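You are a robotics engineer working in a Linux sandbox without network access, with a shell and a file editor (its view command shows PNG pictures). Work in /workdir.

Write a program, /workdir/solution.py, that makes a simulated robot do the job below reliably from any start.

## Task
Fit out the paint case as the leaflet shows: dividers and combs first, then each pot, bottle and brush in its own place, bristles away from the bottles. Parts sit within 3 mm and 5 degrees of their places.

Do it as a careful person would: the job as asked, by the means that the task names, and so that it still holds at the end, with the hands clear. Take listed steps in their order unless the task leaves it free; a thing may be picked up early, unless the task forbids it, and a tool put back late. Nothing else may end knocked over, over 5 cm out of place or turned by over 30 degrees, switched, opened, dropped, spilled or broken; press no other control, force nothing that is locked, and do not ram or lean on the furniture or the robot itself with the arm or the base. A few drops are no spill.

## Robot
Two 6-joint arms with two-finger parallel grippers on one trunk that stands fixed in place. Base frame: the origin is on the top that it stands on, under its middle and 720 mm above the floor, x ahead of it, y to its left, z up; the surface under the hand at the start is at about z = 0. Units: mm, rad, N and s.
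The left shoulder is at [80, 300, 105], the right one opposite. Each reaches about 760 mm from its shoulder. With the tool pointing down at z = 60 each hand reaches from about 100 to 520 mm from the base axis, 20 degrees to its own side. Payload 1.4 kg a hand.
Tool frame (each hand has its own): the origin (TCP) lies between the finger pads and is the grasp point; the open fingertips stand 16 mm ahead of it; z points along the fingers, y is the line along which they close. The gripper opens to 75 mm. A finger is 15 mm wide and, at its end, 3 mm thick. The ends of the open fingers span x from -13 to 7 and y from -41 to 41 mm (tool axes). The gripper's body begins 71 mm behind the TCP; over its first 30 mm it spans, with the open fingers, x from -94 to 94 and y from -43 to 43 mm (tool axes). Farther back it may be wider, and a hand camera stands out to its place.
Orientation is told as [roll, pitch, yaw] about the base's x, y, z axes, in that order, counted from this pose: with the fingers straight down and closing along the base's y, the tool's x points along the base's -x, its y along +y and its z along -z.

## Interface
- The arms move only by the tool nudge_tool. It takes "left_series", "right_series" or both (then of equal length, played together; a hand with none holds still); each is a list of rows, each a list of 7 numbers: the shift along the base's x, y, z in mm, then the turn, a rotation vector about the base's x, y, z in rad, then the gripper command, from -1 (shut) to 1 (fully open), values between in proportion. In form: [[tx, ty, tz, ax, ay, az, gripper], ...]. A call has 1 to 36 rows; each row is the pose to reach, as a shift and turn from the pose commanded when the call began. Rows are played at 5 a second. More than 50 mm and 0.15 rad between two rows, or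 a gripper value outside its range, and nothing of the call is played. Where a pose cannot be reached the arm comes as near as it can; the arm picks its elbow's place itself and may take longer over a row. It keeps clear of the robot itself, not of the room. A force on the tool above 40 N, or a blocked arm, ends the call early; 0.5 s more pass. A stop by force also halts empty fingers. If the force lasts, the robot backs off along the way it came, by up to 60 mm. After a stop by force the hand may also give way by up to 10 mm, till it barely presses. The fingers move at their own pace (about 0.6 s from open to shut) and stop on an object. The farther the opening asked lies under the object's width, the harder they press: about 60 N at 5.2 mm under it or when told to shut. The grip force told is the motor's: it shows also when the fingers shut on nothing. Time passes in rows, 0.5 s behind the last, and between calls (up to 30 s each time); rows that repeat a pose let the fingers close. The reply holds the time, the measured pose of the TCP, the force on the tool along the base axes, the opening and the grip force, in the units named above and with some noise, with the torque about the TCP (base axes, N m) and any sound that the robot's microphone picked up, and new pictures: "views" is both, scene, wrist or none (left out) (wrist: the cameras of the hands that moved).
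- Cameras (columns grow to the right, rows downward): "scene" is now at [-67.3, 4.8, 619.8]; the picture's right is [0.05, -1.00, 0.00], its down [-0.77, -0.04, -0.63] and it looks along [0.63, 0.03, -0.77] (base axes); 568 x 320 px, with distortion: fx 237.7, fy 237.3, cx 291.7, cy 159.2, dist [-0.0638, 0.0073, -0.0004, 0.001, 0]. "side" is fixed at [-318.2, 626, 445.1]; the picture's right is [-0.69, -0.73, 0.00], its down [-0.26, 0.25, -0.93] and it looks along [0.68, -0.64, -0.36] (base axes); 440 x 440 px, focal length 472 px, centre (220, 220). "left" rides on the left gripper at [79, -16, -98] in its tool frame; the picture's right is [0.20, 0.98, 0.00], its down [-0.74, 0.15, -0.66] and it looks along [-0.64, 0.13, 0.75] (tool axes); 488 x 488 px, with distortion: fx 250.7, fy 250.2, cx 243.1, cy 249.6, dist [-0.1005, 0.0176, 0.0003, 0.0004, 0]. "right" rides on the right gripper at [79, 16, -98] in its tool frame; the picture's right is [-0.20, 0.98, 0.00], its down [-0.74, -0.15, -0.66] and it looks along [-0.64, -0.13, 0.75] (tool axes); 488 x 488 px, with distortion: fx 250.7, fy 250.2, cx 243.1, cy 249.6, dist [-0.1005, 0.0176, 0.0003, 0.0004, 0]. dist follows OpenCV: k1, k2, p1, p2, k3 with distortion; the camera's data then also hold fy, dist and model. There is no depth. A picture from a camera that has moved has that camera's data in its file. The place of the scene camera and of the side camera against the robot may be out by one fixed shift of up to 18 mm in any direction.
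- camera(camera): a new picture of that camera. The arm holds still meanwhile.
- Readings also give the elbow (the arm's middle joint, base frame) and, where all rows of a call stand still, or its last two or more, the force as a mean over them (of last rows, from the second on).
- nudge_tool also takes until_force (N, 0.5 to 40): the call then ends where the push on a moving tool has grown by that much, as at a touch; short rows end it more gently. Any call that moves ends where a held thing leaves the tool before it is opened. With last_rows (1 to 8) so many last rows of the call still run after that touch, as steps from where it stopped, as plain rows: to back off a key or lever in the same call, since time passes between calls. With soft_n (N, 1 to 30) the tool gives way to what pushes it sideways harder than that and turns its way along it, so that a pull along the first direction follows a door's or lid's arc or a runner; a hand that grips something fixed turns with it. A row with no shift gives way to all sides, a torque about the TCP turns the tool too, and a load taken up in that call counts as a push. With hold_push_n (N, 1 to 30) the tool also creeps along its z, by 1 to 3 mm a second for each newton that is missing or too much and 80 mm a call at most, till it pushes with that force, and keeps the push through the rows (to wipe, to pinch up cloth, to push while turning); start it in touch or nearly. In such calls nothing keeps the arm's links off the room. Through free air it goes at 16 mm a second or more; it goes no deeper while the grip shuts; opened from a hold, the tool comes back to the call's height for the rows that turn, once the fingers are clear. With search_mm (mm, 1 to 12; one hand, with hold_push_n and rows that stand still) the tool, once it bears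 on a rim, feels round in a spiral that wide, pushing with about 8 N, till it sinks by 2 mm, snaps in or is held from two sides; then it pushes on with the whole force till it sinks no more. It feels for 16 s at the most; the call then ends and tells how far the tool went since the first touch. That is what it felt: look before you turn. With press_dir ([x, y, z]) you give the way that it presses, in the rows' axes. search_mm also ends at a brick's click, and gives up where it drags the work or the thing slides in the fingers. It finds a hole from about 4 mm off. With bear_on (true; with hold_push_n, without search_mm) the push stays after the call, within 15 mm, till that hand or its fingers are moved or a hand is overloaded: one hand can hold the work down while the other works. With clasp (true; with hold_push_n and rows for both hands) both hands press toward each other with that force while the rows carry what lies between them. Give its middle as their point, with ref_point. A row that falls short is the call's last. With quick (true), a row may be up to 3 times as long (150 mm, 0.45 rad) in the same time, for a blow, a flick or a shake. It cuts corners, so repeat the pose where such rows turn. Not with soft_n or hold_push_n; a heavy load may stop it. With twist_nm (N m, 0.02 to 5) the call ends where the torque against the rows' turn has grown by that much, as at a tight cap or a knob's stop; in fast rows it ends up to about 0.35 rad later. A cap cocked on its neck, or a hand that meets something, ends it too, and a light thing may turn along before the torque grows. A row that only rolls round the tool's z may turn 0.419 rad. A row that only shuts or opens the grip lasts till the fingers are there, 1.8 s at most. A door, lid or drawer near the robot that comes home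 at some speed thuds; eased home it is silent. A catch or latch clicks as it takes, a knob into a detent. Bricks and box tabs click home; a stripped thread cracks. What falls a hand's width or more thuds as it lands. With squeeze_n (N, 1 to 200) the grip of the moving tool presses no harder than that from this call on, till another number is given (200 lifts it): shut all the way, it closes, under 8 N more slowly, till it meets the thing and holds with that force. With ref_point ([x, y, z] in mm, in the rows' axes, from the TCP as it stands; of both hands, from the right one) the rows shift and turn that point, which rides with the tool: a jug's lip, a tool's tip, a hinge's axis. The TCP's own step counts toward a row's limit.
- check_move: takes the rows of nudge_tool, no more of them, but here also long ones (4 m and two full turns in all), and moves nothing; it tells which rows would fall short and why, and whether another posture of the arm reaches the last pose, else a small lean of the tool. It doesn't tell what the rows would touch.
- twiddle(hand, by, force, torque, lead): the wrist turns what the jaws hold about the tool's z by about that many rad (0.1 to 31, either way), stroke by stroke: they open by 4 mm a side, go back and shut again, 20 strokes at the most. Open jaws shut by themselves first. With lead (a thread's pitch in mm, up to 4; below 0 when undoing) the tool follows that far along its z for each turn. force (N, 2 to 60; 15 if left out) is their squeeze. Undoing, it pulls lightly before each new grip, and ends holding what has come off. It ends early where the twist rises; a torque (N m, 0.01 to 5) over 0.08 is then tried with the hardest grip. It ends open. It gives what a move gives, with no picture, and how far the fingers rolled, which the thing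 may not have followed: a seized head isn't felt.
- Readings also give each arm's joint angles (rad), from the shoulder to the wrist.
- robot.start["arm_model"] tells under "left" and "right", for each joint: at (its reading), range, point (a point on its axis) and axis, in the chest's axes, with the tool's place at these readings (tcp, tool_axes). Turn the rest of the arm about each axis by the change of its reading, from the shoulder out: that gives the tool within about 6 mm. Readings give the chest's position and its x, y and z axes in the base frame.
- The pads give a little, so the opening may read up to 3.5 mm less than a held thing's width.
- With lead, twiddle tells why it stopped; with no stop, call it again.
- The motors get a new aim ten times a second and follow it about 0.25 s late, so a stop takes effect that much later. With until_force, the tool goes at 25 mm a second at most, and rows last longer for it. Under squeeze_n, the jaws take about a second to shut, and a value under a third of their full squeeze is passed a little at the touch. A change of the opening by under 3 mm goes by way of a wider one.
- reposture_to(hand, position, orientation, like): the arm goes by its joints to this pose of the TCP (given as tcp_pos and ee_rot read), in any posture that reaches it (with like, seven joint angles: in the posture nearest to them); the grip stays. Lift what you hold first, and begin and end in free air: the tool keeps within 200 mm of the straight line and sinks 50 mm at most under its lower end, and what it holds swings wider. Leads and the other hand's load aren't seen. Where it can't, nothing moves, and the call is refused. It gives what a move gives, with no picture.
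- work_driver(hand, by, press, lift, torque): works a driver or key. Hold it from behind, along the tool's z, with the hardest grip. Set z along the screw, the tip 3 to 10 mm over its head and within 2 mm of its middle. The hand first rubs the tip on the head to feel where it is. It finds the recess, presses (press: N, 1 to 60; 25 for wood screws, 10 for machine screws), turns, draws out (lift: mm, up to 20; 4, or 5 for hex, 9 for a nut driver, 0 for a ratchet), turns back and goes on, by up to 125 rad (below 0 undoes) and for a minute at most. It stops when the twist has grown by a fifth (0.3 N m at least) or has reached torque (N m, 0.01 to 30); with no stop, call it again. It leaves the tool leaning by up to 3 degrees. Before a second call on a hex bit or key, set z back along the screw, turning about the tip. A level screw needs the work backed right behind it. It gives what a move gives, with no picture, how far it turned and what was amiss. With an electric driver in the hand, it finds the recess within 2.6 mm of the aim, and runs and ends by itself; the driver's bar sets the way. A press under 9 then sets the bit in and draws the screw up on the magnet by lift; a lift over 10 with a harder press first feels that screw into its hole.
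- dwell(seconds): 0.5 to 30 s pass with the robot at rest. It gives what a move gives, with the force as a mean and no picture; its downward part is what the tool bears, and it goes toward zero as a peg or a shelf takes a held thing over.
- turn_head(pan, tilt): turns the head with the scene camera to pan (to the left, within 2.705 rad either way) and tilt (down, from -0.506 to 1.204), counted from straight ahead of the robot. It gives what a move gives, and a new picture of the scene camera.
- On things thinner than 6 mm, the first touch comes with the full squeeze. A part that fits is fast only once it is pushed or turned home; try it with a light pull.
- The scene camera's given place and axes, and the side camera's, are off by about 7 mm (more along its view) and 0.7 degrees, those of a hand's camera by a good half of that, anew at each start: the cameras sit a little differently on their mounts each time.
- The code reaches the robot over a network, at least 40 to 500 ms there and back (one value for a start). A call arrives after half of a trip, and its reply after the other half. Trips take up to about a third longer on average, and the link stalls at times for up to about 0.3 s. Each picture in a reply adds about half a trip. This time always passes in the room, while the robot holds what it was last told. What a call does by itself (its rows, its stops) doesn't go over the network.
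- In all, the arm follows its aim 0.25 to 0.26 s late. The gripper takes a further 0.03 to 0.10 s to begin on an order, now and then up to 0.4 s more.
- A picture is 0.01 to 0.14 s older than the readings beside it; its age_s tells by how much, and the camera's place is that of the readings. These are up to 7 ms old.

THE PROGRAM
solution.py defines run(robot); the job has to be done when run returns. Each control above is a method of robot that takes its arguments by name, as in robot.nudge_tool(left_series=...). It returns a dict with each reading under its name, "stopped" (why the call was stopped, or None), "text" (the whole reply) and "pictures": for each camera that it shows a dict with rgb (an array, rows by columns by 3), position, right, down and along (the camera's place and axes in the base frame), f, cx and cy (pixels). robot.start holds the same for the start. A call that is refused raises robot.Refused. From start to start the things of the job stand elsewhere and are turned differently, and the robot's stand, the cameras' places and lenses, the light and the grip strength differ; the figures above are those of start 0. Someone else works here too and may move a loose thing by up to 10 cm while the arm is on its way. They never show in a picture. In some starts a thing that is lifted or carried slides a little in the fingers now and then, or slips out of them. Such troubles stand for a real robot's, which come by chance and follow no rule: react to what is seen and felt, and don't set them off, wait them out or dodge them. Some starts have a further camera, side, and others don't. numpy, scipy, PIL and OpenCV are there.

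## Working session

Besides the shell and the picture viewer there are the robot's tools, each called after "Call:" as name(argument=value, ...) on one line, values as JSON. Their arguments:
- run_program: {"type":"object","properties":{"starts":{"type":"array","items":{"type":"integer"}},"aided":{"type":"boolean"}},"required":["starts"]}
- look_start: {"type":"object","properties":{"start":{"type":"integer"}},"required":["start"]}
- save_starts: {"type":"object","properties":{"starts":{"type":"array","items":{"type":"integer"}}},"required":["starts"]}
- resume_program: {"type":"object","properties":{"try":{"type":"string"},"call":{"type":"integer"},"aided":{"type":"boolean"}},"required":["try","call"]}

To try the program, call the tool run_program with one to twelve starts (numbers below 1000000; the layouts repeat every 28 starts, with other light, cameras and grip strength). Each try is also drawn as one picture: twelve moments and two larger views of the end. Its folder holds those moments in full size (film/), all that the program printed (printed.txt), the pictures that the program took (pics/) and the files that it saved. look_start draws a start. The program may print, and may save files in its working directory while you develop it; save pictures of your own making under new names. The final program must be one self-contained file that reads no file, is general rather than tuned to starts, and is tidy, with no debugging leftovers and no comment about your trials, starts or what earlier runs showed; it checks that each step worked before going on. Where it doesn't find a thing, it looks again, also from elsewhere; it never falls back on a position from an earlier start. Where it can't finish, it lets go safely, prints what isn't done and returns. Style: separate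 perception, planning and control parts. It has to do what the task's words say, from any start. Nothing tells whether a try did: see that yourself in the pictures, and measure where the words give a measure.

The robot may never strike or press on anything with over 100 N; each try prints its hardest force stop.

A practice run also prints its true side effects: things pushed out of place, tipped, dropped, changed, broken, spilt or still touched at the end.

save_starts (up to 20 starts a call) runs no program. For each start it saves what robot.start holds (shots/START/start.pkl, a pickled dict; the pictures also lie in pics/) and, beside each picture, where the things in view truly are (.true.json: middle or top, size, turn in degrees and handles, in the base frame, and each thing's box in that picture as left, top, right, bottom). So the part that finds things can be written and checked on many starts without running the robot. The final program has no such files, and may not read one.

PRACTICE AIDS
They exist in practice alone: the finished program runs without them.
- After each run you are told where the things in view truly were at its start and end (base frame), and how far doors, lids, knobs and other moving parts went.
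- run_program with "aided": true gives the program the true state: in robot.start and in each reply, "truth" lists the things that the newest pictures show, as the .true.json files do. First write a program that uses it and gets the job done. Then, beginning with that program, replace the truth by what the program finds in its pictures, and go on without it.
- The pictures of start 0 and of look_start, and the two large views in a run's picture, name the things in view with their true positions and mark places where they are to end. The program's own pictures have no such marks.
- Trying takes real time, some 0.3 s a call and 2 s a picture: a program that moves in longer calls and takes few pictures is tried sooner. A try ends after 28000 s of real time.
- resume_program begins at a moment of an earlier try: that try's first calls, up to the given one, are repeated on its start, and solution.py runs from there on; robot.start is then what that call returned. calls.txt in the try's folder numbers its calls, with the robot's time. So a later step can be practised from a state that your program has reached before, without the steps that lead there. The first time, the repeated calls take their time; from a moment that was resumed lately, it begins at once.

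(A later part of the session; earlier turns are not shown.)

```bash
cd /workdir; ls; ls dev src; wc -l src/*; cat src/10* src/20* src/30*
```

```text
dev
pics
runs
shots
solution.py
src
src_bak1
start0
v
dev:
armobs.pkl
ba_case.py
ba_parts.py
build.sh
cal_arm.py
cal_arm2.py
cal_case.py
cal_finger.py
cal_finger2.py
decomp.py
e1.py
e2.py
evalin.py
events.py
exp_base.py
exp_dither.py
finger.pkl
finger2.pkl
harness.py
hooks.py
inhand.py
kin.py
leaf.npy
leaf.py
lib.py
mont.py
multi.py
off.py
ov.py
placed.py
poses0.pkl
poses1.pkl
potfit.py
show.py
sight.pkl
stat.py
stiff.py
sub.py
t.py
t2.py
t3.py
t4.py
t5.py
t6.py
tr.py
truth.py
vis.py
zoom.py

src:
10_geometry.py
20_shapes.py
30_models.py
40_view.py
45_locate.py
50_calibration.py
55_world.py
60_planning.py
70_control.py
80_job.py
  179 src/10_geometry.py
  165 src/20_shapes.py
  155 src/30_models.py
  183 src/40_view.py
  192 src/45_locate.py
   69 src/50_calibration.py
  110 src/55_world.py
  296 src/60_planning.py
  136 src/70_control.py
  348 src/80_job.py
 1833 total
"""Fits out the paint case: dividers, combs, pots, bottles and brushes.

Parts of the program:
  geometry    frames, the arm's kinematics and the shapes of the things
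  perception  finds the things in pictures and calibrates the arms on the case
  planning    chooses hands, grips, viewpoints and clear paths
  control     moves the arms, grips, and feels the parts into their places
  job         the order of work, its checks and its second attempts

Units are mm, rad and N. Poses are 4 x 4 matrices. The case's frame has its origin
under its middle, x towards its back wall and y to the left.
"""
import collections
import itertools

import cv2
import numpy as np
from scipy.optimize import least_squares
from scipy.spatial import ConvexHull, cKDTree
from scipy.spatial.transform import Rotation

# =============================================================================
# Geometry: frames
# =============================================================================

X, Y, Z = np.eye(3)
RANDOM = np.random.default_rng(0)


def rot(vector):
    """The rotation matrix of a rotation vector."""
    return cv2.Rodrigues(np.asarray(vector, float))[0]


def rotvec(matrix):
    return Rotation.from_matrix(matrix[:3, :3]).as_rotvec()


def frame(position=(0, 0, 0), rotation=np.eye(3)):
    pose = np.eye(4)
    pose[:3, :3], pose[:3, 3] = rotation, position
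    return pose


def planar(x, y, yaw=0.0, z=0.0):
    return frame((x, y, z), rot(yaw * Z))


def heading(pose):
    return np.arctan2(pose[1, 0] - pose[0, 1], pose[0, 0] + pose[1, 1])


def inverse(pose):
    return frame(-pose[:3, :3].T @ pose[:3, 3], pose[:3, :3].T)


def apply(pose, points):
    return np.asarray(points) @ pose[:3, :3].T + pose[:3, 3]


def twist(motion, pivot=(0, 0, 0)):
    """A shift motion[:3] and a turn motion[3:] about the pivot."""
    turn = rot(motion[3:])
    return frame(np.add(pivot, motion[:3]) - turn @ pivot, turn)


def difference(a, b):
    """Shift and rotation vector that lead from pose a to pose b."""
    return np.r_[b[:3, 3] - a[:3, 3], rotvec(b[:3, :3] @ a[:3, :3].T)]


def between(a, b, share):
    return twist(difference(a, b) * share, a[:3, 3]) @ a


def raised(pose, height):
    return frame(height * Z) @ pose


def levelled(pose, height):
    return planar(*pose[:2, 3], heading(pose), height)


def norm(vectors):
    return np.sqrt(np.square(vectors).sum(-1))


def unit(vectors):
    return vectors / np.maximum(norm(vectors), 1e-9)[..., None]


def grid(*axes):
    return np.stack(np.meshgrid(*axes, indexing="ij"), -1).reshape(-1, len(axes)).astype(float)


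def circle(count, phase=0.0):
    angles = phase + np.arange(count) * 2 * np.pi / count
    return np.c_[np.cos(angles), np.sin(angles), np.zeros(count)]


def spread(a, b, spacing):
    """Evenly spaced points on the line from a to b, short of its ends."""
    a, b = np.asarray(a, float), np.asarray(b, float)
    count = max(1, int(norm(b - a) / spacing))
    return a + (b - a) * ((np.arange(count) + 0.5) / count)[:, None]


# =============================================================================
# Geometry: the arms (the right one mirrors the left one)
# =============================================================================

HANDS = ("left", "right")
MIRROR = {"left": np.eye(4), "right": np.diag([1.0, -1, 1, 1])}
ARM_BASE = np.array([60.0, 300, 105])
SHOULDER_OUT, UPPER_ARM, FOREARM, ELBOW_BEND, WRIST_LINK = 20.0, 264.0, 252.3, 0.24, 74.0
TCP_FROM_WRIST = np.array([44.0, 0, 166.3])
JOINT_RANGE = np.array([[-2.583, 3.019], [-1.536, 2.059], [0.3, 3.054],
                        [-1.536, 1.536], [0.035, 3.107], [-2.059, 2.059]])
JOINT_STIFFNESS = np.array([80.0, 80, 80, 10, 10, 10]) * 1000  # N mm / rad
JOINT_PLAY = np.array([4, 9, 5, 4.5, 5.5, 5.5]) / 1000  # how far friction lets a joint trail its aim
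HOME = np.array([0, 0.45, 1.29, 1.41, np.pi / 2, 0])
FULL_OPENING = 75.0
POINTING_DOWN = np.diag([-1.0, 1, -1])
CAMERA_MOUNT = {"left": frame((78.62, -16.31, -97.6), rot((-0.5995, -0.4881, 1.3036))),
                "right": frame((78.62, 16.31, -97.6), rot((-0.5149, -0.6325, 1.6899)))}


def chain(q, hand):
    """The tool's pose, and a point on each joint's axis."""
    swing = rot(-q[0] * Z)
    pitch = np.cumsum(q[1:4]) - (0, ELBOW_BEND, 0)
    links = np.c_[np.sin(pitch), np.zeros(3), np.cos(pitch)] * [[UPPER_ARM], [FOREARM], [WRIST_LINK]]
    joints = ARM_BASE + np.cumsum(np.vstack([0 * X, SHOULDER_OUT * X, links, 0 * X]), 0) @ swing.T
    turn = swing @ rot(pitch[2] * Y) @ rot((np.pi / 2 - q[4]) * X) @ rot(-q[5] * Z)
    mirror = MIRROR[hand]
    return mirror @ frame(joints[5] + turn @ TCP_FROM_WRIST, turn) @ mirror, apply(mirror, joints)


def forward(q, hand):
    return chain(q, hand)[0]


def jacobian(q, hand, point):
    """The motion of the tool about a point in its frame, for each joint."""
    here = forward(q, hand) @ frame(point)
    return np.array([difference(here, forward(q + 1e-4 * e, hand) @ frame(point)) for e in np.eye(6)]).T / 1e-4


def joint_angles(pose, hand):
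    """The elbow-up posture for a tool pose, or None beyond the arm's length."""
    pose = MIRROR[hand] @ pose @ MIRROR[hand]
    across, along = pose[:3, 0], pose[:3, 2]
    wrist = pose[:3, 3] - pose[:3, :3] @ TCP_FROM_WRIST - ARM_BASE
    azimuth = np.arctan2(wrist[1], wrist[0])
    outward = np.array([np.cos(azimuth), np.sin(azimuth), 0])
    sideways = np.array([-outward[1], outward[0], 0])
    pitch = np.arctan2(along @ outward, along[2]) % (2 * np.pi)
    front = np.sin(pitch) * Z - np.cos(pitch) * outward
    u = wrist @ outward - SHOULDER_OUT - WRIST_LINK * np.sin(pitch)
    v = wrist[2] - WRIST_LINK * np.cos(pitch)
    cosine = (u * u + v * v - UPPER_ARM ** 2 - FOREARM ** 2) / (2 * UPPER_ARM * FOREARM)
    if abs(cosine) >= 1:
        return None
    bend = np.arccos(cosine)
    shoulder = np.arctan2(u, v) - np.arctan2(FOREARM * np.sin(bend), UPPER_ARM + FOREARM * cosine)
    elbow = bend + ELBOW_BEND
    return np.array([-azimuth, shoulder, elbow, pitch - shoulder - elbow,
                     np.arccos(np.clip(-along @ sideways, -1, 1)),
                     np.arctan2(-pose[:3, 1] @ front, -across @ front)])


def joint_margin(q):
    return -1.0 if q is None else min((q - JOINT_RANGE[:, 0]).min(), (JOINT_RANGE[:, 1] - q).min())


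def hand_pose(position, yaw=0.0, lean=0.0, roll=0.0):
    """A pose with the fingers down, leaning towards the direction yaw."""
    return frame(position, rot(yaw * Z) @ rot(-lean * Y) @ rot(roll * X) @ POINTING_DOWN)


# =============================================================================
# Geometry: shapes
# =============================================================================

BEVEL = 0.17  # how far inside its sharp edge a wooden edge shows


class Solid:
    """A union of convex pieces, each given by its corners."""

    def __init__(self, corner_sets):
        self.corner_sets = [np.asarray(corners, float) for corners in corner_sets]
        faces = [np.unique(ConvexHull(corners).equations.round(6), axis=0) for corners in self.corner_sets]
        most = max(map(len, faces))
        self.planes = np.array([np.resize(planes, (most, 4)) for planes in faces])
        self.corners = np.vstack(self.corner_sets)
        low, high = self.corners.min(0), self.corners.max(0)
        self.middle, self.size = (low + high) / 2, high - low
        self.radius = norm(self.size) / 2
        self.paint = {}

    def painted(self, rule):
        """Colours the surface: rule is a colour's name, or gives one for each point (x, y, z)."""
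        points = self.cloud(np.clip(self.radius / 12, 4, 20))
        names = np.array([rule if isinstance(rule, str) else rule(*point) for point in points])
        self.paint = {name: points[names == name] for name in dict.fromkeys(names) if name}
        return self

    def distance(self, points):
        """Distance from the surface, negative inside; it errs on the short side."""
        levels = self.planes[..., :3] @ points.T + self.planes[..., 3:]
        return levels.max(1).min(0)

    def hides(self, eye, points, grow=-0.05):
        """Whether the solid, grown by so much, lies between the eye and each point."""
        rays, centre = points - eye, self.middle - eye
        hidden = centre @ centre - (rays @ centre) ** 2 / (rays * rays).sum(1) < (self.radius + 2 * grow + 1) ** 2
        if hidden.any():
            rate = self.planes[..., :3] @ rays[hidden].T
            room = grow - self.planes[..., :3] @ eye - self.planes[..., 3]
            reach = room[..., None] / np.where(np.abs(rate) < 1e-9, 1e-9, rate)
            enter = np.where(rate <= -1e-9, reach, -np.inf).max(1)
            leave = np.where(rate > -1e-9, reach, np.inf).min(1)
            hidden[hidden] = ((enter < leave) & (enter < 1) & (leave > 0)).any(0)
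        return hidden

    def cloud(self, spacing):
        """Points that cover the edges and faces."""
        points = []
        for corners in self.corner_sets:
            for a, b, c in corners[ConvexHull(corners).simplices]:
                steps = int(max(norm(b - a), norm(c - a), norm(c - b)) / spacing * 1.5) + 1
                weights = grid(*[np.linspace(0, 1, steps + 1)] * 2)
                points.append(a + weights[weights.sum(1) < 1.001] @ (b - a, c - a))
        points = np.vstack(points)
        points = np.vstack([self.corners, points[RANDOM.permutation(len(points))]])
        return points[np.unique(np.floor((points - self.middle) / spacing), axis=0, return_index=True)[1]]


class Blocks(Solid):
    """Boxes with boxes cut out of them, each as ((x0, x1), (y0, y1), (z0, z1))."""

    def __init__(self, boxes, cuts=(), rings=(), spacing=3.0):
        boxes, cuts = (np.array(b, float).reshape(-1, 3, 2) for b in (boxes, cuts))
        self.marks = [np.unique(np.r_[boxes[:, axis].ravel(), cuts[:, axis].ravel()]) for axis in range(3)]
        self.filled = np.zeros([len(marks) + 1 for marks in self.marks], bool)
        for group, value in ((boxes, True), (cuts, False)):
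            for box in group:
                self.filled[tuple(slice(*(np.searchsorted(m, span) + 1)) for m, span in zip(self.marks, box))] = value
        super().__init__([grid(*box) for box in self._pieces()])
        rows = [(point, unit(b - a)) for a, b in self._edges() for point in spread(a, b, min(spacing, norm(b - a) / 4.5))]
        for x, y, z, radius in rings:
            rows += [((x, y, z) + radius * out, np.cross(Z, out)) for out in circle(36)]
        self.edge_points, self.edge_directions = np.array(rows).transpose(1, 0, 2)
        inward = sum(np.outer(self.distance(self.edge_points + 0.1 * way) < 0, way) for way in grid(*[(-1, 1)] * 3))
        self.bevelled = self.edge_points + BEVEL * np.sign(inward)

    def _pieces(self):
        left = self.filled.copy()
        while left.any():
            low = np.array(np.unravel_index(left.argmax(), left.shape))
            high = low + 1
            for step in np.eye(3, dtype=int):
                while self.filled[tuple(map(slice, low, high + step))].all():
                    high = high + step
            left[tuple(map(slice, low, high))] = False
            yield [(marks[a - 1], marks[b - 1]) for marks, a, b in zip(self.marks, low, high)]

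    def _edges(self):
        """The two ends of each edge: an odd number of the four cells round it is filled."""
        for a in range(3):
            b, c = (a + 1) % 3, (a + 2) % 3
            cells = self.filled.transpose(a, b, c)
            odd = cells[:, :-1, :-1] ^ cells[:, 1:, :-1] ^ cells[:, :-1, 1:] ^ cells[:, 1:, 1:]
            for j, k in np.ndindex(odd.shape[1:]):
                for ends in self.marks[a][np.flatnonzero(np.diff(odd[:, j, k]))].reshape(-1, 2):
                    edge = np.zeros((2, 3))
                    edge[:, a], edge[:, b], edge[:, c] = ends, self.marks[b][j], self.marks[c][k]
                    yield edge

    def edges(self, eye):
        """Points and directions of the edges that the eye sees."""
        seen = ~self.hides(eye, self.edge_points)
        return self.bevelled[seen], self.edge_directions[seen]


class Turned(Solid):
    """A body of revolution, from convex runs of (radius, height), with the rings that show on it.

    Its axis is z, turned by the given rotation.
    """

    def __init__(self, runs, rings, turn=np.eye(3), spacing=2.5):
        super().__init__([np.vstack([r * circle(16) + z * Z for r, z in run]) @ turn.T for run in runs])
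        self.runs, self.turn, self.spacing = runs, turn, spacing
        outward = [circle(max(40, int(2 * np.pi * radius / spacing))) for radius, _ in rings]
        self.ring_points = np.vstack([radius * out + z * Z for (radius, z), out in zip(rings, outward)])
        self.ring_directions = np.cross(Z, np.vstack(outward))

    def edges(self, eye):
        points, directions = [self.ring_points], [self.ring_directions]
        x, y, height = eye @ self.turn
        for run in self.runs:
            for (r0, z0), (r1, z1) in zip(run, run[1:]):
                cosine = (r0 + (r1 - r0) / (z1 - z0) * (height - z0)) / max(np.hypot(x, y), 1e-6)
                for side in (-1, 1) if abs(cosine) < 1 else ():
                    out = circle(1, np.arctan2(y, x) + side * np.arccos(cosine))[0]
                    a, b = r0 * out + z0 * Z, r1 * out + z1 * Z
                    points.append(spread(a, b, self.spacing))
                    directions.append(np.tile(unit(b - a), (len(points[-1]), 1)))
        points, directions = np.vstack(points) @ self.turn.T, np.vstack(directions) @ self.turn.T
        seen = ~self.hides(eye, points)
        return points[seen], directions[seen]


class Group:
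    """Several shapes, each with its pose, taken as one."""

    def __init__(self, members):
        self.members = members
        self.corner_sets = [apply(pose, corners) for shape, pose in members for corners in shape.corner_sets]
        low, high = np.vstack(self.corner_sets).min(0), np.vstack(self.corner_sets).max(0)
        self.middle, self.size, self.radius = (low + high) / 2, high - low, norm(high - low) / 2
        self.paint = {}
        for shape, pose in members:
            for name, points in shape.paint.items():
                self.paint[name] = np.vstack([self.paint.get(name, np.zeros((0, 3))), apply(pose, points)])

    def hides(self, eye, points, grow=-0.05, but=None):
        hidden = np.zeros(len(points), bool)
        for shape, pose in (member for member in self.members if member is not but):
            back = inverse(pose)
            hidden[~hidden] = shape.hides(apply(back, eye), apply(back, points[~hidden]), grow)
        return hidden

    def edges(self, eye):
        points, directions = [], []
        for member in self.members:
            shape, pose = member
            own, along = shape.edges(apply(inverse(pose), eye))
            seen = ~self.hides(eye, apply(pose, own), -1.5 * BEVEL, but=member)
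            points.append(apply(pose, own[seen]))
            directions.append(along[seen] @ pose[:3, :3].T)
        return np.vstack(points), np.vstack(directions)

# =============================================================================
# Geometry: the things of the job, and the robot's bulk
# =============================================================================

ANY = (-200, 200)
RIM, FLOOR, GROOVE_FLOOR, BLOCK_TOP = 44.0, 12.0, 5.0, 30.0
LONG_SLOT = 36.8
CROSS_SLOTS = (90, 45, 0, -45, -90)
GROOVES = (60, -35)
POT_CELLS = {"red": 113.6, "orange": 67.5, "yellow": 22.5, "green": -22.5, "blue": -67.5, "purple": -113.6}
BOTTLE_HOLES = {"brown": -8.1, "oil": -59.1}
BRUSH_NOTCHES = {"black": 3, "blue": -21, "green": -45, "red": -69}


def about(middle, width):
    return middle - width / 2, middle + width / 2


def post(*levels):
    """An upright convex body from (x, y, z, radius) levels."""
    return np.vstack([(x, y, z) + radius * circle(12) for x, y, z, radius in levels])


CASE = Blocks([[(-95, 95), (-145, 145), (0, RIM)]],
              [[(-85, 85), (-88, 135), (FLOOR, 60)], [(17.8, 85), (-135, 135), (FLOOR, 60)],
               [(-85, 85), (-135, 135), (BLOCK_TOP, 60)], [about(LONG_SLOT, 5.8), (-139.4, 139.4), (FLOOR, 60)],
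               *[[(17.8, 89.4), about(y, 5.8), (FLOOR, 60)] for y in CROSS_SLOTS],
               *[[(-81.4, 15.4), about(y, 12.8), (GROOVE_FLOOR, 60)] for y in GROOVES]],
              [(x, -111, BLOCK_TOP, 16.6) for x in BOTTLE_HOLES.values()]).painted("red wood")
LONG_DIVIDER = Blocks([[(-139, 139), (-2.5, 2.5), (0, 30)]],
                      [[about(x, 5.8), ANY, (14.6, 60)] for x in CROSS_SLOTS]).painted("pale wood")
SHORT_DIVIDER = Blocks([[(-33.5, 33.5), (-2.5, 2.5), (0, 30)]],
                       [[about(-18.5, 5.8), ANY, (-9, 15.4)]], spacing=2).painted("pale wood")
COMB = Blocks([[(-48, 48), (-6, 6), (0, 30)]],
              [[about(x, 11), ANY, (21, 60)] for x in (-36, -12, 12, 36)], spacing=2.5).painted("dark wood")
STAND = Blocks([[(-30, 30), (-16, 16), (0, 13.5)]], [[ANY, (-3.4, 3.4), (5, 60)]]).painted("pale wood")
RACK_SLOTS = (72, 36, 0, -36, -72)
RACK = Blocks([[(-32, 32), (-84, 84), (0, 13.5)]],
              [[ANY, about(y, 6.8), (5, 60)] for y in RACK_SLOTS]).painted("wood")
BRUSH_SEATS = [planar(2.9, y, 0, 20) for y in (-54, -18, 18, 54)]
BRUSH_RACK = Blocks([[(-58.3, 41.5), (-68, 68), (0, 5)], *[[about(x, 10), (-68, 68), (0, 20)] for x in (-53.3, 36.5)]],
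                    [[ANY, about(seat[1, 3], 10), (15.6, 60)] for seat in BRUSH_SEATS]).painted("wood")


def pot_shape(colour):
    shape = Turned([[(17.2, 0), (18.1, 2.5), (18.1, 41), (17.7, 43)], [(17.7, 43), (17.7, 55.5), (14.8, 56.4)]],
                   [(17.3, 0.4), (17.72, 43.3), (17.8, 55.5), (14.87, 56.45)])
    return shape.painted(lambda x, y, z: colour if z < 42 or np.hypot(x, y) < 14 else "black" if z > 44 else "")


def bottle_shape(colour, cap):
    shape = Turned([[(15.2, 0), (16.1, 2.5), (16.1, 50), (7.6, 60)], [(10.4, 60), (10.4, 74)]],
                   [(15.4, 0.4), (10.45, 60.2), (10.5, 73.8)])
    return shape.painted(lambda x, y, z: cap if z > 61 else colour if z < 52 else "")


def brush_shape(colour=""):
    """Its axis is x, with the bristles towards +x."""
    neck = {"red": 1.4, "blue": 3.4, "black": 4.1}.get(colour, 2.8)
    shape = Turned([[(1.8, -95), (4.4, -70), (4.4, 44), (neck, 70)], [(neck, 70), (neck + 1, 78), (0.4, 95)]],
                   [(1.8, -95), (4.4, 44), (neck, 70)], turn=rot(np.pi / 2 * Y))
    return shape.painted(lambda x, y, z: colour if x < 42 else "pale wood" if 72 < x < 88 else "")


def leaflet_shape():
    """The leaning sheet, with the origin under the middle of its foot."""
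    sheet = Blocks([[(0, 1.5), (-210, 210), (0, 297)]], spacing=8).painted("white")
    return Group([(sheet, frame(rotation=rot(0.436 * Y)))])


LEAFLET = leaflet_shape()
LEAFLET_ROOM = Solid([[(x, y, z) for y in (-210, 210) for x, z in ((0, 0), (126, 270), (200, 0), (200, 270))]])

FINGER_LEVELS = ((15.5, -4, 2.6), (-12, -26, 7.4), (-50, -48, 24), (-62, -52, 26))  # z, far x, thickness
FINGERS = {side: Solid([[(x, side * y, z) for z, far, thick in levels for x in (far, 7) for y in (0, thick)]
                        for levels in (FINGER_LEVELS[:2], FINGER_LEVELS[1:])]) for side in (-1, 1)}
PALM = Solid([grid((-90, 9), (-48, 48), (-60, -85)), post((-44, 0, -85, 34), (-44, 0, -195, 34))])
TRUNK = Solid([post((0, 0, 0, 52), (0, 0, 50, 52), (0, 0, 105, 36)), post((0, 0, 100, 24), (-130, 0, 560, 24)),
               *[post((60, y, 0, 38), (60, y, 60, 38)) for y in (-300, 300)],
               *[grid((24, 96), about(y, 202), (0, 3)) for y in (-300, 300)]])
WALL = Solid([grid((660, 900), (-900, 900), (0, 900))])
SHOULDER, SHOULDER_ROOM = ({hand: Solid([post((60, y, 45, 55 + gap), (60, y, 165 + gap, 60 + gap))])
                            for hand, y in zip(HANDS, (300, -300))} for gap in (0, 22))


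def gripper_shape(opening):
    fingers = [(shape, frame(side * opening / 2 * Y)) for side, shape in FINGERS.items()]
    return Group([*fingers, (PALM, np.eye(4))])


def arm_shape(q, hand):
    tool, joints = chain(q, hand)
    ball = np.vstack([np.eye(3), -np.eye(3), unit(grid(*[(-1, 1)] * 3))])
    ends = [*joints[:5], apply(tool, (-20, 0, -40))]
    return Solid([np.vstack([a + 48 * ball, b + 48 * ball]) for a, b in zip(ends, ends[1:])])


class Thing:
    """Something on the table. Its seat is its pose in its holder (a thing or an arm), or in the world."""

    def __init__(self, name, shape, turns=1, kind=""):
        self.name, self.shape, self.turns, self.kind = name, shape, turns, kind
        self.symmetries = [planar(0, 0, 2 * np.pi * k / turns) for k in range(turns)]
        if kind == "brush":
            self.symmetries = [frame(rotation=rot(roll * X)) for roll in (0, 0.2, -0.2, 0.4, -0.4)]
        self.holder = self.seat = None

    @property
    def known(self):
        return self.seat is not None and (self.holder is None or self.holder.known)

    @property
    def pose(self):
        return self.seat if self.holder is None else self.holder.pose @ self.seat

    def put(self, pose, holder=None):
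        self.holder, self.seat = holder, pose if holder is None else inverse(holder.pose) @ pose


class Part(Thing):
    """A thing to be fitted.

    places: its pose in the case, or several to choose from. width: between the fingers.
    grips: the points at which it may be gripped, with their costs.
    mouth: the height in the case of its origin as it begins to enter its place.
    """

    def __init__(self, name, kind, shape, places, turns, width, grips, mouth):
        super().__init__(name, shape, turns, kind)
        self.places, self.width, self.grips, self.mouth = places, width, grips, mouth
        self.round = turns > 2
        self.bulk = shape.cloud(8)
        self.rest = -shape.corners[:, 2].min()
        self.place, self.fitted = places[0], False


def leaflet_parts():
    """The parts in the order of the leaflet's steps."""
    across = np.pi / 2
    parts = [Part("long divider", "long", LONG_DIVIDER, [planar(LONG_SLOT, 0, across, FLOOR)], 2, 5,
                  {(x, 0, 28): 0.3 * (abs(x) > 45) for x in (-22.5, 22.5, -67.5, 67.5)}, RIM)]
    parts += [Part(f"short divider {k + 1}", "short", SHORT_DIVIDER,
                   [planar(LONG_SLOT + 18.5, y, 0, FLOOR) for y in CROSS_SLOTS], 1, 5, {(3, 0, 29): 0}, RIM)
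              for k in range(5)]
    parts += [Part(f"comb {k + 1}", "comb", COMB, [planar(-33, y, 0, GROOVE_FLOOR) for y in GROOVES], 2, 12,
                   {(0, 0, 26): 0}, FLOOR) for k in range(2)]
    parts += [Part(f"{colour} pot", "pot", pot_shape(colour), [planar(62.1, y, 0, FLOOR)], 24, 36, {(0, 0, 56): 0}, RIM)
              for colour, y in POT_CELLS.items()]
    parts += [Part(f"{colour} bottle", "bottle", bottle_shape(colour, cap), [planar(x, -111, 0, FLOOR)], 24, 32,
                   {(0, 0, 50): 0}, BLOCK_TOP) for (colour, x), cap in zip(BOTTLE_HOLES.items(), ("black", "white"))]
    parts += [Part(f"{colour} brush", "brush", brush_shape(colour), [planar(x, 23.5, across, 30.4)], 1, 8.8,
                   {(-10, 0, 8): 0, (14, 0, 8): 0.2, (-10, 0, 13): 2.5}, 37.0) for colour, x in BRUSH_NOTCHES.items()]
    return parts
```

```bash
cd /workdir; cat src/40* src/45* src/50*
```

```text
# =============================================================================
# Perception: pictures
# =============================================================================

# Hue (degrees), saturation and brightness ranges, with the table as grey of brightness 1.
COLOURS = {
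    "red wood": ((9, 28), (0.15, 0.8), (0.35, 3.0)),
    "pale wood": ((25, 50), (0.18, 0.62), (0.45, 3.0)),
    "wood": ((16, 45), (0.2, 0.7), (0.5, 3.0)),
    "dark wood": ((-8, 34), (0.11, 0.75), (0.12, 0.9)),
    "red": ((-16, 10), (0.28, 1.1), (0.25, 3.0)),
    "orange": ((17, 35), (0.4, 1.1), (0.5, 3.0)),
    "yellow": ((40, 66), (0.32, 1.1), (0.4, 3.0)),
    "green": ((85, 165), (0.18, 1.1), (0.2, 3.0)),
    "blue": ((205, 245), (0.26, 1.1), (0.25, 3.0)),
    "purple": ((258, 305), (0.2, 1.1), (0.25, 3.0)),
    "oil": ((32, 52), (0.33, 1.1), (0.45, 3.0)),
    "brown": ((-8, 34), (0.11, 1.1), (0.08, 0.9)),
    "black": (None, (-0.1, 0.3), (0.01, 0.66)),
    "white": (None, (-0.1, 0.24), (1.22, 9.0)),
    "grey": (None, (-0.1, 0.11), (0.62, 1.3)),
}
TABLE = grid(np.arange(0, 620, 12), np.arange(-700, 850, 12), [0])
LEVELS = 4
DIRECTIONS = 12


class View:
    """A picture, its camera, and the shapes (shape, pose) that stand in front of what is looked for."""

    def __init__(self, picture, pose, blinds=()):
        self.rgb, self.pose, self.blinds = picture["rgb"], pose, list(blinds)
        self.focal = np.array([picture["f"], picture.get("fy", picture["f"])])
        self.centre = np.array([picture["cx"], picture["cy"]])
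        self.distortion = np.array(picture.get("dist", np.zeros(5)), float)
        self.size = np.array(self.rgb.shape[1::-1])
        self.tone = cv2.GaussianBlur(self.rgb.astype(np.float32) + 8, (0, 0), 0.6)
        self.free = np.ones((1, *self.rgb.shape[:2]), np.uint8)
        self.maps = {}

    def cover(self, shape, pose):
        """Rules out the pixels of a shape that is accounted for."""
        for corners in shape.corner_sets:
            pixels = self.project(apply(pose, (corners[:, None] + corners[::3]).reshape(-1, 3) / 2))
            pixels = np.vstack([pixels, self.project(apply(pose, corners))])
            if np.abs(pixels).max() < 1e4:
                outline = cv2.convexHull(np.rint(pixels).astype(np.int32))
                cv2.fillConvexPoly(self.free[0], outline, 0)
                cv2.polylines(self.free[0], [outline], True, 0, 2)

    @property
    def eye(self):
        return self.pose[:3, 3]

    def project(self, points):
        """Pixels of points; those outside the lens's field land far off the picture."""
        local = (points - self.eye) @ self.pose[:3, :3]
        depth = np.maximum(local[..., 2], 1e-3)
        x, y = local[..., 0] / depth, local[..., 1] / depth
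        square = np.minimum(x * x + y * y, 3.5)
        k1, k2, p1, p2 = self.distortion[:4]
        gain = 1 + k1 * square + k2 * square * square
        near = square < 3.5
        bent = np.stack([x * gain + near * (2 * p1 * x * y + p2 * (square + 2 * x * x)),
                         y * gain + near * (2 * p2 * x * y + p1 * (square + 2 * y * y))], -1)
        return np.clip(bent * self.focal + self.centre, -1e4, 1e4)

    def contains(self, pixels, border=3):
        return ((pixels > border) & (pixels < self.size - 1 - border)).all(-1)

    def sees(self, points):
        pixels = self.project(points)
        seen = self.contains(pixels) & (look_up(self.free, pixels) > 0)
        for shape, pose in self.blinds:
            back = inverse(pose)
            seen[seen] = ~shape.hides(apply(back, self.eye), apply(back, points[seen]), 2.0)
        return seen

    def normals(self, points, directions):
        """Pixels of edge points, the edges' normals there, and their length in pixels per mm."""
        pixels = self.project(points)
        along = (self.project(points + 0.05 * directions) - pixels) / 0.05
        return pixels, unit(along)[..., ::-1] * (1, -1), norm(along)

    def hsv(self):
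        """Hue, saturation and brightness, balanced on the table's grey as it is lit around each pixel."""
        if "hsv" not in self.maps:
            smooth = cv2.GaussianBlur(self.rgb.astype(np.float32) + 1, (0, 0), 0.5)
            pixels = self.project(TABLE[self.sees(TABLE)])
            grey = look_up(smooth[None], pixels)
            plain = grey.min(1) > 0.8 * grey.max(1)
            pixels, grey = pixels[plain], grey[plain]
            if len(grey) < 40:
                light = np.float32(125)
            else:
                cast = np.median(grey / grey.mean(1)[:, None], 0)
                light = (lighting(pixels, grey.mean(1), self.size)[..., None] * cast).astype(np.float32)
            self.maps["hsv"] = cv2.split(cv2.cvtColor(smooth / light, cv2.COLOR_RGB2HSV))
        return self.maps["hsv"]

    def colour(self, name, level=0):
        """How well each pixel has the colour, from 0 to 1; each level halves the sharpness."""
        if (name, level) not in self.maps:
            if level:
                match = cv2.GaussianBlur(self.colour(name, level - 1)[0], (0, 0), 0.9 * 2 ** (level - 1))
            else:
                (hue, saturation, value), (hues, saturations, values) = self.hsv(), COLOURS[name]
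                match = within(saturation, saturations, 0.1) * within(np.log(value), np.log(values), 0.25)
                if hues:
                    match *= within((hue + 40) % 360 - 40, hues, 6)
            self.maps[name, level] = match.astype(np.float32)[None]
        return self.maps[name, level]

    def edges(self, level=0):
        """For each direction, how clearly each pixel shows an edge across it, from 0 to 1."""
        if level not in self.maps:
            if level:
                wider = np.ones((2 ** (level - 1) + 1 | 1,) * 2)
                maps = [cv2.blur(cv2.dilate(layer, wider), (2 ** level + 1,) * 2) for layer in self.edges(level - 1)]
            else:
                gx, gy = (cv2.Sobel(np.sqrt(self.tone), -1, *order) * 2 for order in ((1, 0), (0, 1)))
                xx, xy, yy = (gx * gx).mean(2), (gx * gy).mean(2), (gy * gy).mean(2)
                maps = []
                for c, s in circle(2 * DIRECTIONS)[:DIRECTIONS, :2].astype(np.float32):
                    across = np.maximum(xx * c * c + 2 * xy * c * s + yy * s * s, 0)
                    clear = np.maximum(np.sqrt(across) - 1.5 * np.sqrt(np.maximum(xx + yy - across, 0)) - 0.5, 0)
                    maps.append(cv2.GaussianBlur(clear / (clear + 4), (0, 0), 0.8))
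            self.maps[level] = np.array(maps)
        return self.maps[level]


def lighting(pixels, brightness, size):
    """A smooth brightness over the whole picture that fits most of the samples."""
    def terms(at):
        x, y = (2 * at / size - 1).T
        return np.c_[np.ones(len(x)), x, y, x * x, x * y, y * y]

    known, level = terms(pixels), np.log(brightness / np.median(brightness))
    fitted, stiffness = np.zeros(6), np.diag([0, 1, 1, 2, 2, 2])
    for _ in range(8):
        trust = 1 / (1 + ((level - known @ fitted) / 0.15) ** 2) ** 2
        fitted = np.linalg.solve((known.T * trust) @ known + stiffness, (known.T * trust) @ level)
    coarse = terms(grid(*[np.linspace(0, side, 24) for side in size])) @ fitted
    coarse = np.clip(coarse, *np.percentile(known @ fitted, (1, 99))).reshape(24, 24).T
    return cv2.resize(np.exp(coarse), tuple(size)) * np.median(brightness)


def within(values, span, softness):
    return np.clip(0.5 + np.minimum(values - span[0], span[1] - values) / softness, 0, 1)


def look_up(maps, pixels, layers=0):
    cells = np.clip(np.rint(pixels).astype(int), 0, np.array(maps.shape[2:0:-1]) - 1)
    return maps[layers, cells[..., 1], cells[..., 0]]


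def sample(image, pixels):
    """The image at pixels given as rows x columns x 2."""
    return cv2.remap(image, pixels.astype(np.float32), None, cv2.INTER_LINEAR, borderMode=cv2.BORDER_REPLICATE)


def find_edges(image, pixels, normals, reach, rising=False):
    """Offset along each normal of the likeliest edge, and its strength (0 where there is none).

    With rising, only edges that get brighter along the normal count.
    """
    step = 0.5 if reach <= 4 else 1.0
    offsets = np.arange(-reach - 2 * step, reach + 2.1 * step, step)
    line = pixels[:, None] + offsets[:, None] * normals[:, None]
    along = normals[:, None, ::-1] * (1, -1)
    profile = np.mean([sample(image, line + shift * along) for shift in (-1.5, 0, 1.5)], 0)
    slope = (profile[:, 2:] - profile[:, :-2]) * 4 / step / np.sqrt(profile.mean(1, keepdims=True))
    strength = np.sqrt((slope ** 2).mean(2))
    before, middle, after = strength[:, :-2], strength[:, 1:-1], strength[:, 2:]
    peak = (middle >= before) & (middle > after) & (middle > 1.5)
    if rising:
        peak &= slope[:, 1:-1].sum(2) > 0
    merit = peak * middle / (middle + 5) * np.exp(-0.5 * (offsets[2:-2] / (0.7 * reach)) ** 2)
    best = np.arange(len(pixels)), merit.argmax(1)
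    a, b, c, found = before[best], middle[best], after[best], peak[best]
    return offsets[2:-2][best[1]] + found * step * 0.5 * (a - c) / np.minimum(a - 2 * b + c, -1e-6), b * found


# =============================================================================
# Perception: fitting shapes to pictures
# =============================================================================

Sighting = collections.namedtuple("Sighting", "pose edges colour score shown")
NOTHING = Sighting(None, 0.0, 0.0, 0.0, 0.0)


def thinned(count, most):
    return RANDOM.permutation(count)[:most]


def visible_edges(view, shape, pose):
    """The shape's edge points and directions, in its own frame, that the view should show."""
    points, directions = shape.edges(apply(inverse(pose), view.eye))
    placed = apply(pose, points)
    length = view.normals(placed, directions @ pose[:3, :3].T)[2]
    keep = view.sees(placed) & (length * norm(placed - view.eye) > 0.2 * view.focal[0])
    return points[keep], directions[keep]


class Pattern:
    """What a view should show of a shape near a pose: edges, coloured points, and points just outside."""

    def __init__(self, view, shape, pose, most=120):
        self.view, self.pose, self.pivot = view, pose, shape.middle
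        eye = apply(inverse(pose), view.eye)
        points, directions = visible_edges(view, shape, pose)
        beside = unit(np.cross(directions, points - eye)) * max(4, 2.5 * norm(shape.middle - eye) / view.focal[0])
        outside = np.vstack([points + beside, points - beside])
        outside = outside[~shape.hides(eye, 3 * outside - 2 * eye, 1.5) & view.sees(apply(pose, outside))]
        self.outside = outside[thinned(len(outside), most // 2)]
        kept = thinned(len(points), most)
        self.points, self.directions = points[kept], directions[kept]
        facing = {name: own[~shape.hides(eye, own)] for name, own in shape.paint.items()}
        seen = {name: own[view.sees(apply(pose, own))] for name, own in facing.items()}
        total = sum(map(len, seen.values()))
        self.shown = total / max(1, sum(map(len, facing.values())))
        self.paint = {name: (len(own) / total, own[thinned(len(own), most // 2)])
                      for name, own in seen.items() if len(own)}
        self.enough = len(points) >= 12 and len(outside) > 0

    def score(self, motions, level):
        """Agreement of edges, of colours, and of the table around, for each motion of the shape in its own frame."""
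        view = self.view
        turns = (self.pose[:3, :3] @ Rotation.from_rotvec(motions[:, 3:]).as_matrix()).transpose(0, 2, 1)
        origins = apply(self.pose, motions[:, None, :3] + self.pivot)

        def pixels(points):
            return view.project((points - self.pivot) @ turns + origins)

        def share(maps, at, layers=0):
            return (look_up(maps, at, layers) * view.contains(at, 0)).mean(1)

        at = pixels(self.points)
        along = pixels(self.points + 0.1 * self.directions) - at
        layers = np.rint(np.arctan2(-along[..., 0], along[..., 1]) / np.pi * DIRECTIONS).astype(int) % DIRECTIONS
        around, colour = pixels(self.outside), np.zeros(len(motions))
        for name, (weight, points) in self.paint.items():
            maps = view.colour(name, level)
            colour += weight * (share(maps, pixels(points)) - 0.5 * share(maps, around))
        return share(view.edges(level), at, layers), colour, 0.3 * share(view.colour("grey", level), around)


def search(view, shape, pose, doubt, modes=6):
    """The likeliest few motions (own frame) of a shape whose pose is known to within doubt, best first."""
    pattern = Pattern(view, shape, pose)
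    if not pattern.enough:
        return []
    pixels_per_mm = view.focal[0] / np.median(norm(apply(pose, pattern.points) - view.eye))
    lever = np.r_[np.ones(3), np.full(3, 0.6 * shape.radius)]
    blur = (doubt * lever).max() * pixels_per_mm

    def merit(steps, step):
        level = int(np.clip(np.log2(max(step * blur, 1) / 1.5), 0, LEVELS - 1))
        return sum(pattern.score(steps * doubt, level)) - 0.008 * (steps ** 2).sum(1)

    steps = 1.2 * RANDOM.normal(size=(int(np.clip(blur * 80, 200, 1500)), 6))
    steps, best = steps[np.argsort(-merit(steps, 0.3))], []
    while len(steps) and len(best) < modes:
        best.append(steps[0])
        steps = steps[norm((steps - steps[0]) * doubt * lever) * pixels_per_mm > max(0.5 * blur, 3)]
    best, step = np.array(best), 0.45
    while True:
        stride = np.minimum(step * blur / pixels_per_mm / (doubt * lever), 0.6)
        tries = best[:, None] + stride * RANDOM.normal(size=(len(best), 90, 6)) * np.linspace(0, 1.2, 90)[:, None]
        merits = merit(tries.reshape(-1, 6), step).reshape(len(best), -1)
        order = np.argsort(-merits.max(1))[:max(2, len(best) - 1)]
        best, step = tries[np.arange(len(best)), merits.argmax(1)][order], step * 0.6
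        if step * blur < 0.6:
            return best[:2] * doubt


def edge_step(view, placed, directions, reach, basis, rising=False):
    """How edge points move across the picture with a twist in the basis, how far they should, and their weights."""
    pixels, normals, _ = view.normals(placed, directions)
    offsets, strength = find_edges(view.tone, pixels, normals, reach, rising)
    slope = np.stack([((view.project(placed + 0.01 * axis) - pixels) * normals).sum(1) / 0.01
                      for axis in basis[:3, :3].T], 1)
    rates = np.c_[slope, np.cross(apply(inverse(basis), placed), slope)]
    return rates, offsets, strength / (strength + 5) * view.contains(pixels)


def robust_step(rates, offsets, weights, motion, doubt, reach):
    """The change of a motion that fits the edges, with the motion's size held by its doubt."""
    step = np.zeros(len(motion))
    for scale in (0.7, 0.4, 0.3, 0.3):
        trust = weights / (1 + ((offsets - rates @ step) / max(0.6, reach * scale)) ** 2) ** 2
        step = np.linalg.solve((rates.T * trust) @ rates + np.diag(doubt ** -2.0),
                               (rates.T * trust) @ offsets - motion / doubt ** 2)
    return step


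def fit(view, shape, pose, doubt, motion):
    """Draws the shape's edges onto the picture's, beginning with a motion from the pose."""
    for reaches in ((4, 3, 3), (2.5, 2, 2, 1.5)):
        points, directions = visible_edges(view, shape, pose @ twist(motion, shape.middle))
        if len(points) < 12:
            return NOTHING
        for reach in reaches:
            now = pose @ twist(motion, shape.middle)
            basis = frame(apply(now, shape.middle), pose[:3, :3])
            rates, offsets, weights = edge_step(view, apply(now, points), directions @ now[:3, :3].T, reach, basis)
            motion = motion + robust_step(rates, offsets, weights, motion, doubt, reach)
    now = pose @ twist(motion, shape.middle)
    pattern = Pattern(view, shape, now, 400)
    if not pattern.enough:
        return NOTHING
    clear, colour, alone = np.ravel(pattern.score(np.zeros((1, 6)), 0))
    edges = np.mean((weights > 0) & (np.abs(offsets) < 1))
    score = clear + 0.5 * edges + colour + alone - 0.008 * ((motion / doubt) ** 2).sum() - 0.7 * (1 - pattern.shown)
    return Sighting(now, edges, colour, score, pattern.shown)


def locate(view, shape, pose, doubt):
    """The best sighting of a shape near a pose; doubt holds the six deviations in its own frame."""
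    doubt = np.asarray(doubt, float)
    sightings = [fit(view, shape, pose, doubt, motion) for motion in search(view, shape, pose, doubt)]
    return best_of(sightings)


def best_of(sightings):
    return max([NOTHING, *sightings], key=lambda sighting: sighting.score)


def hunches(view, shape, height, turns, area, count=16):
    """Poses on the table, within an area ((x0, x1), (y0, y1)), where the shape's colour has its footprint."""
    cell = 4.0
    colour = max(shape.paint, key=lambda name: len(shape.paint[name]))
    painted = shape.paint[colour]
    middle, tall = (painted.min(0) + painted.max(0)) / 2, np.ptp(painted[:, 2])
    xs, ys = (np.arange(*span, cell) for span in area)
    points = grid(xs, ys, [height + middle[2]])
    pixels, seen = view.project(points).reshape(len(xs), len(ys), 2), view.sees(points).reshape(len(xs), len(ys))
    match = seen * sample(view.colour(colour)[0], pixels)
    grey = np.where(seen, sample(view.colour("grey")[0], pixels), np.float32(0.5))
    smear = 10 + 0.4 * tall
    reach = int((norm(np.ptp(painted[:, :2], axis=0)) / 2 + smear + 14) / cell)
    around = grid(*[np.arange(-reach, reach + 1) * cell] * 2)
    footprint = cKDTree((painted - middle)[:, :2])
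    yaws = np.arange(0, np.pi, np.clip(12 / shape.radius, 0.08, 0.3)) if turns <= 2 else np.zeros(1)
    scores = []
    for yaw in yaws:
        beyond = footprint.query(around @ rot(yaw * Z)[:2, :2])[0].reshape(2 * reach + 1, -1)
        inner, outer = (mask / mask.sum() for mask in (beyond < 7, (beyond > smear) & (beyond < smear + 14)))
        filled = cv2.filter2D(match, -1, inner - 0.5 * outer, borderType=cv2.BORDER_CONSTANT)
        scores.append(filled * np.maximum(0.1 + cv2.filter2D(grey, -1, outer - 0.4 * inner), 0.02))
    scores, found = np.array(scores), []
    least = max(0.02, 0.2 * scores.max())
    while len(found) < count and scores.max() > least:
        k, i, j = np.unravel_index(scores.argmax(), scores.shape)
        found.append((xs[i], ys[j], yaws[k]))
        near = np.hypot(xs[:, None] - xs[i], ys - ys[j]) < max(25, 0.4 * shape.radius)
        scores[np.abs(np.sin(yaws - yaws[k])) < 0.45] *= ~near
    return [planar(x, y, yaw + flip, height) @ planar(*-middle[:2])
            for x, y, yaw in found for flip in ((0, np.pi) if turns == 1 else (0,))]


def hunt(view, shape, height, turns, area):
    """The best sighting of a shape that stands anywhere in an area of the table."""
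    doubt = np.array([7, 7, 3, 0.008, 0.008, 0.1 if turns <= 2 else 0.001])

    def promise(pose):
        pattern = Pattern(view, shape, pose, 50)
        if not pattern.enough:
            return 0.0
        return sum(pattern.score(RANDOM.normal(size=(300, 6)) * doubt, 1)).max() + 0.7 * pattern.shown

    poses = sorted(hunches(view, shape, height, turns, area), key=promise, reverse=True)
    return best_of([locate(view, shape, pose, doubt) for pose in poses[:4]])


# =============================================================================
# Perception: where a hand and its camera truly are
# =============================================================================

# The outline of a finger as the hand's camera sees it: (x, y outward from the pad, z).
FINGER_OUTLINE = np.array([[(6.4, 2.4, 15.3), (6.1, 3.65, 10), (6.2, 7.4, -11.6), (6.3, 20.2, -42)],
                           [(-3.9, 0, 15.3), (-10.8, 0, 10), (-25.2, 0, -11.6), (-42.6, 0, -42)]])


def finger_edges(opening):
    """Points and directions of both fingers' outlines, running so that the dark finger is on one side."""
    points, directions = [], []
    for side in (-1, 1):
        outer, inner = (FINGER_OUTLINE + opening / 2 * Y) * (1, side, 1)
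        line = np.vstack([outer[::-1], inner])[::-side]
        for a, b in zip(line, line[1:]):
            points.append(spread(a, b, 2.0))
            directions.append(np.tile(unit(b - a), (len(points[-1]), 1)))
    return np.vstack(points), np.vstack(directions)


def fit_mount(pictures, opening, hand):
    """The camera's pose in the tool frame, from the fingers in pictures taken at one opening."""
    nominal = CAMERA_MOUNT[hand]
    view = View(dict(pictures[0], rgb=np.mean([picture["rgb"] for picture in pictures], 0)), nominal)
    points, directions = finger_edges(opening)
    doubt, basis = np.array([4, 4, 5, 0.004, 0.004, 0.004]), frame(nominal[:3, 3])
    results = []
    for shift in grid((-4, 0, 4), (-4, 0, 4), (-6, 0, 6)):
        motion = np.r_[nominal[:3, :3] @ shift, 0, 0, 0]
        for reach in (9, 6, 4, 3, 2, 2):
            moved = twist(motion, basis[:3, 3])
            rates, offsets, weights = edge_step(view, apply(moved, points), directions @ moved[:3, :3].T,
                                                reach, basis, rising=True)
            motion = motion + robust_step(rates, offsets, 3 * weights, motion, doubt, reach)
        results.append((np.mean(weights * np.exp(-(offsets / 0.7) ** 2)), motion))
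    return inverse(twist(max(results, key=lambda result: result[0])[1], basis[:3, 3])) @ nominal


class Calibration:
    """Turns an arm's joint readings into true poses. It is learnt from views of the case."""

    def __init__(self, hand):
        self.hand, self.mount = hand, CAMERA_MOUNT[hand]
        self.base, self.offsets, self.flange = np.eye(4), np.zeros(6), np.eye(4)

    def tool(self, q):
        return self.base @ forward(q + self.offsets, self.hand) @ self.flange

    def joints(self, tool):
        """The readings at which the tool truly has this pose, or None."""
        q = joint_angles(inverse(self.base) @ tool @ inverse(self.flange), self.hand)
        return None if q is None else q - self.offsets

    def learn(self, sightings, case, doubt):
        """Fits sightings (joints, the case in the camera's frame). Gives the case's pose and the misfits."""
        def misfits(values):
            self.offsets, self.flange = values[:6], twist(values[6:12])
            zeroing = difference(forward(HOME + self.offsets, self.hand), forward(HOME, self.hand))[:3]
            self.base = frame(zeroing + values[12:15])
            moved = case @ planar(*values[15:])
            return np.array([difference(self.tool(q), moved @ inverse(self.mount @ seen)) * (1, 1, 1, 200, 200, 200)
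                             for q, seen in sightings])

        doubts = np.r_[[0.01] * 3, [0.04] * 3, [1.0] * 3, [0.007] * 3, [3.0] * 3, doubt]
        fitted = least_squares(lambda values: np.r_[misfits(values * doubts).ravel(), values], np.zeros(18),
                               loss="soft_l1", f_scale=2.0, diff_step=1e-3, max_nfev=25).x * doubts
        return case @ planar(*fitted[15:]), np.abs(misfits(fitted)).max(1)
```

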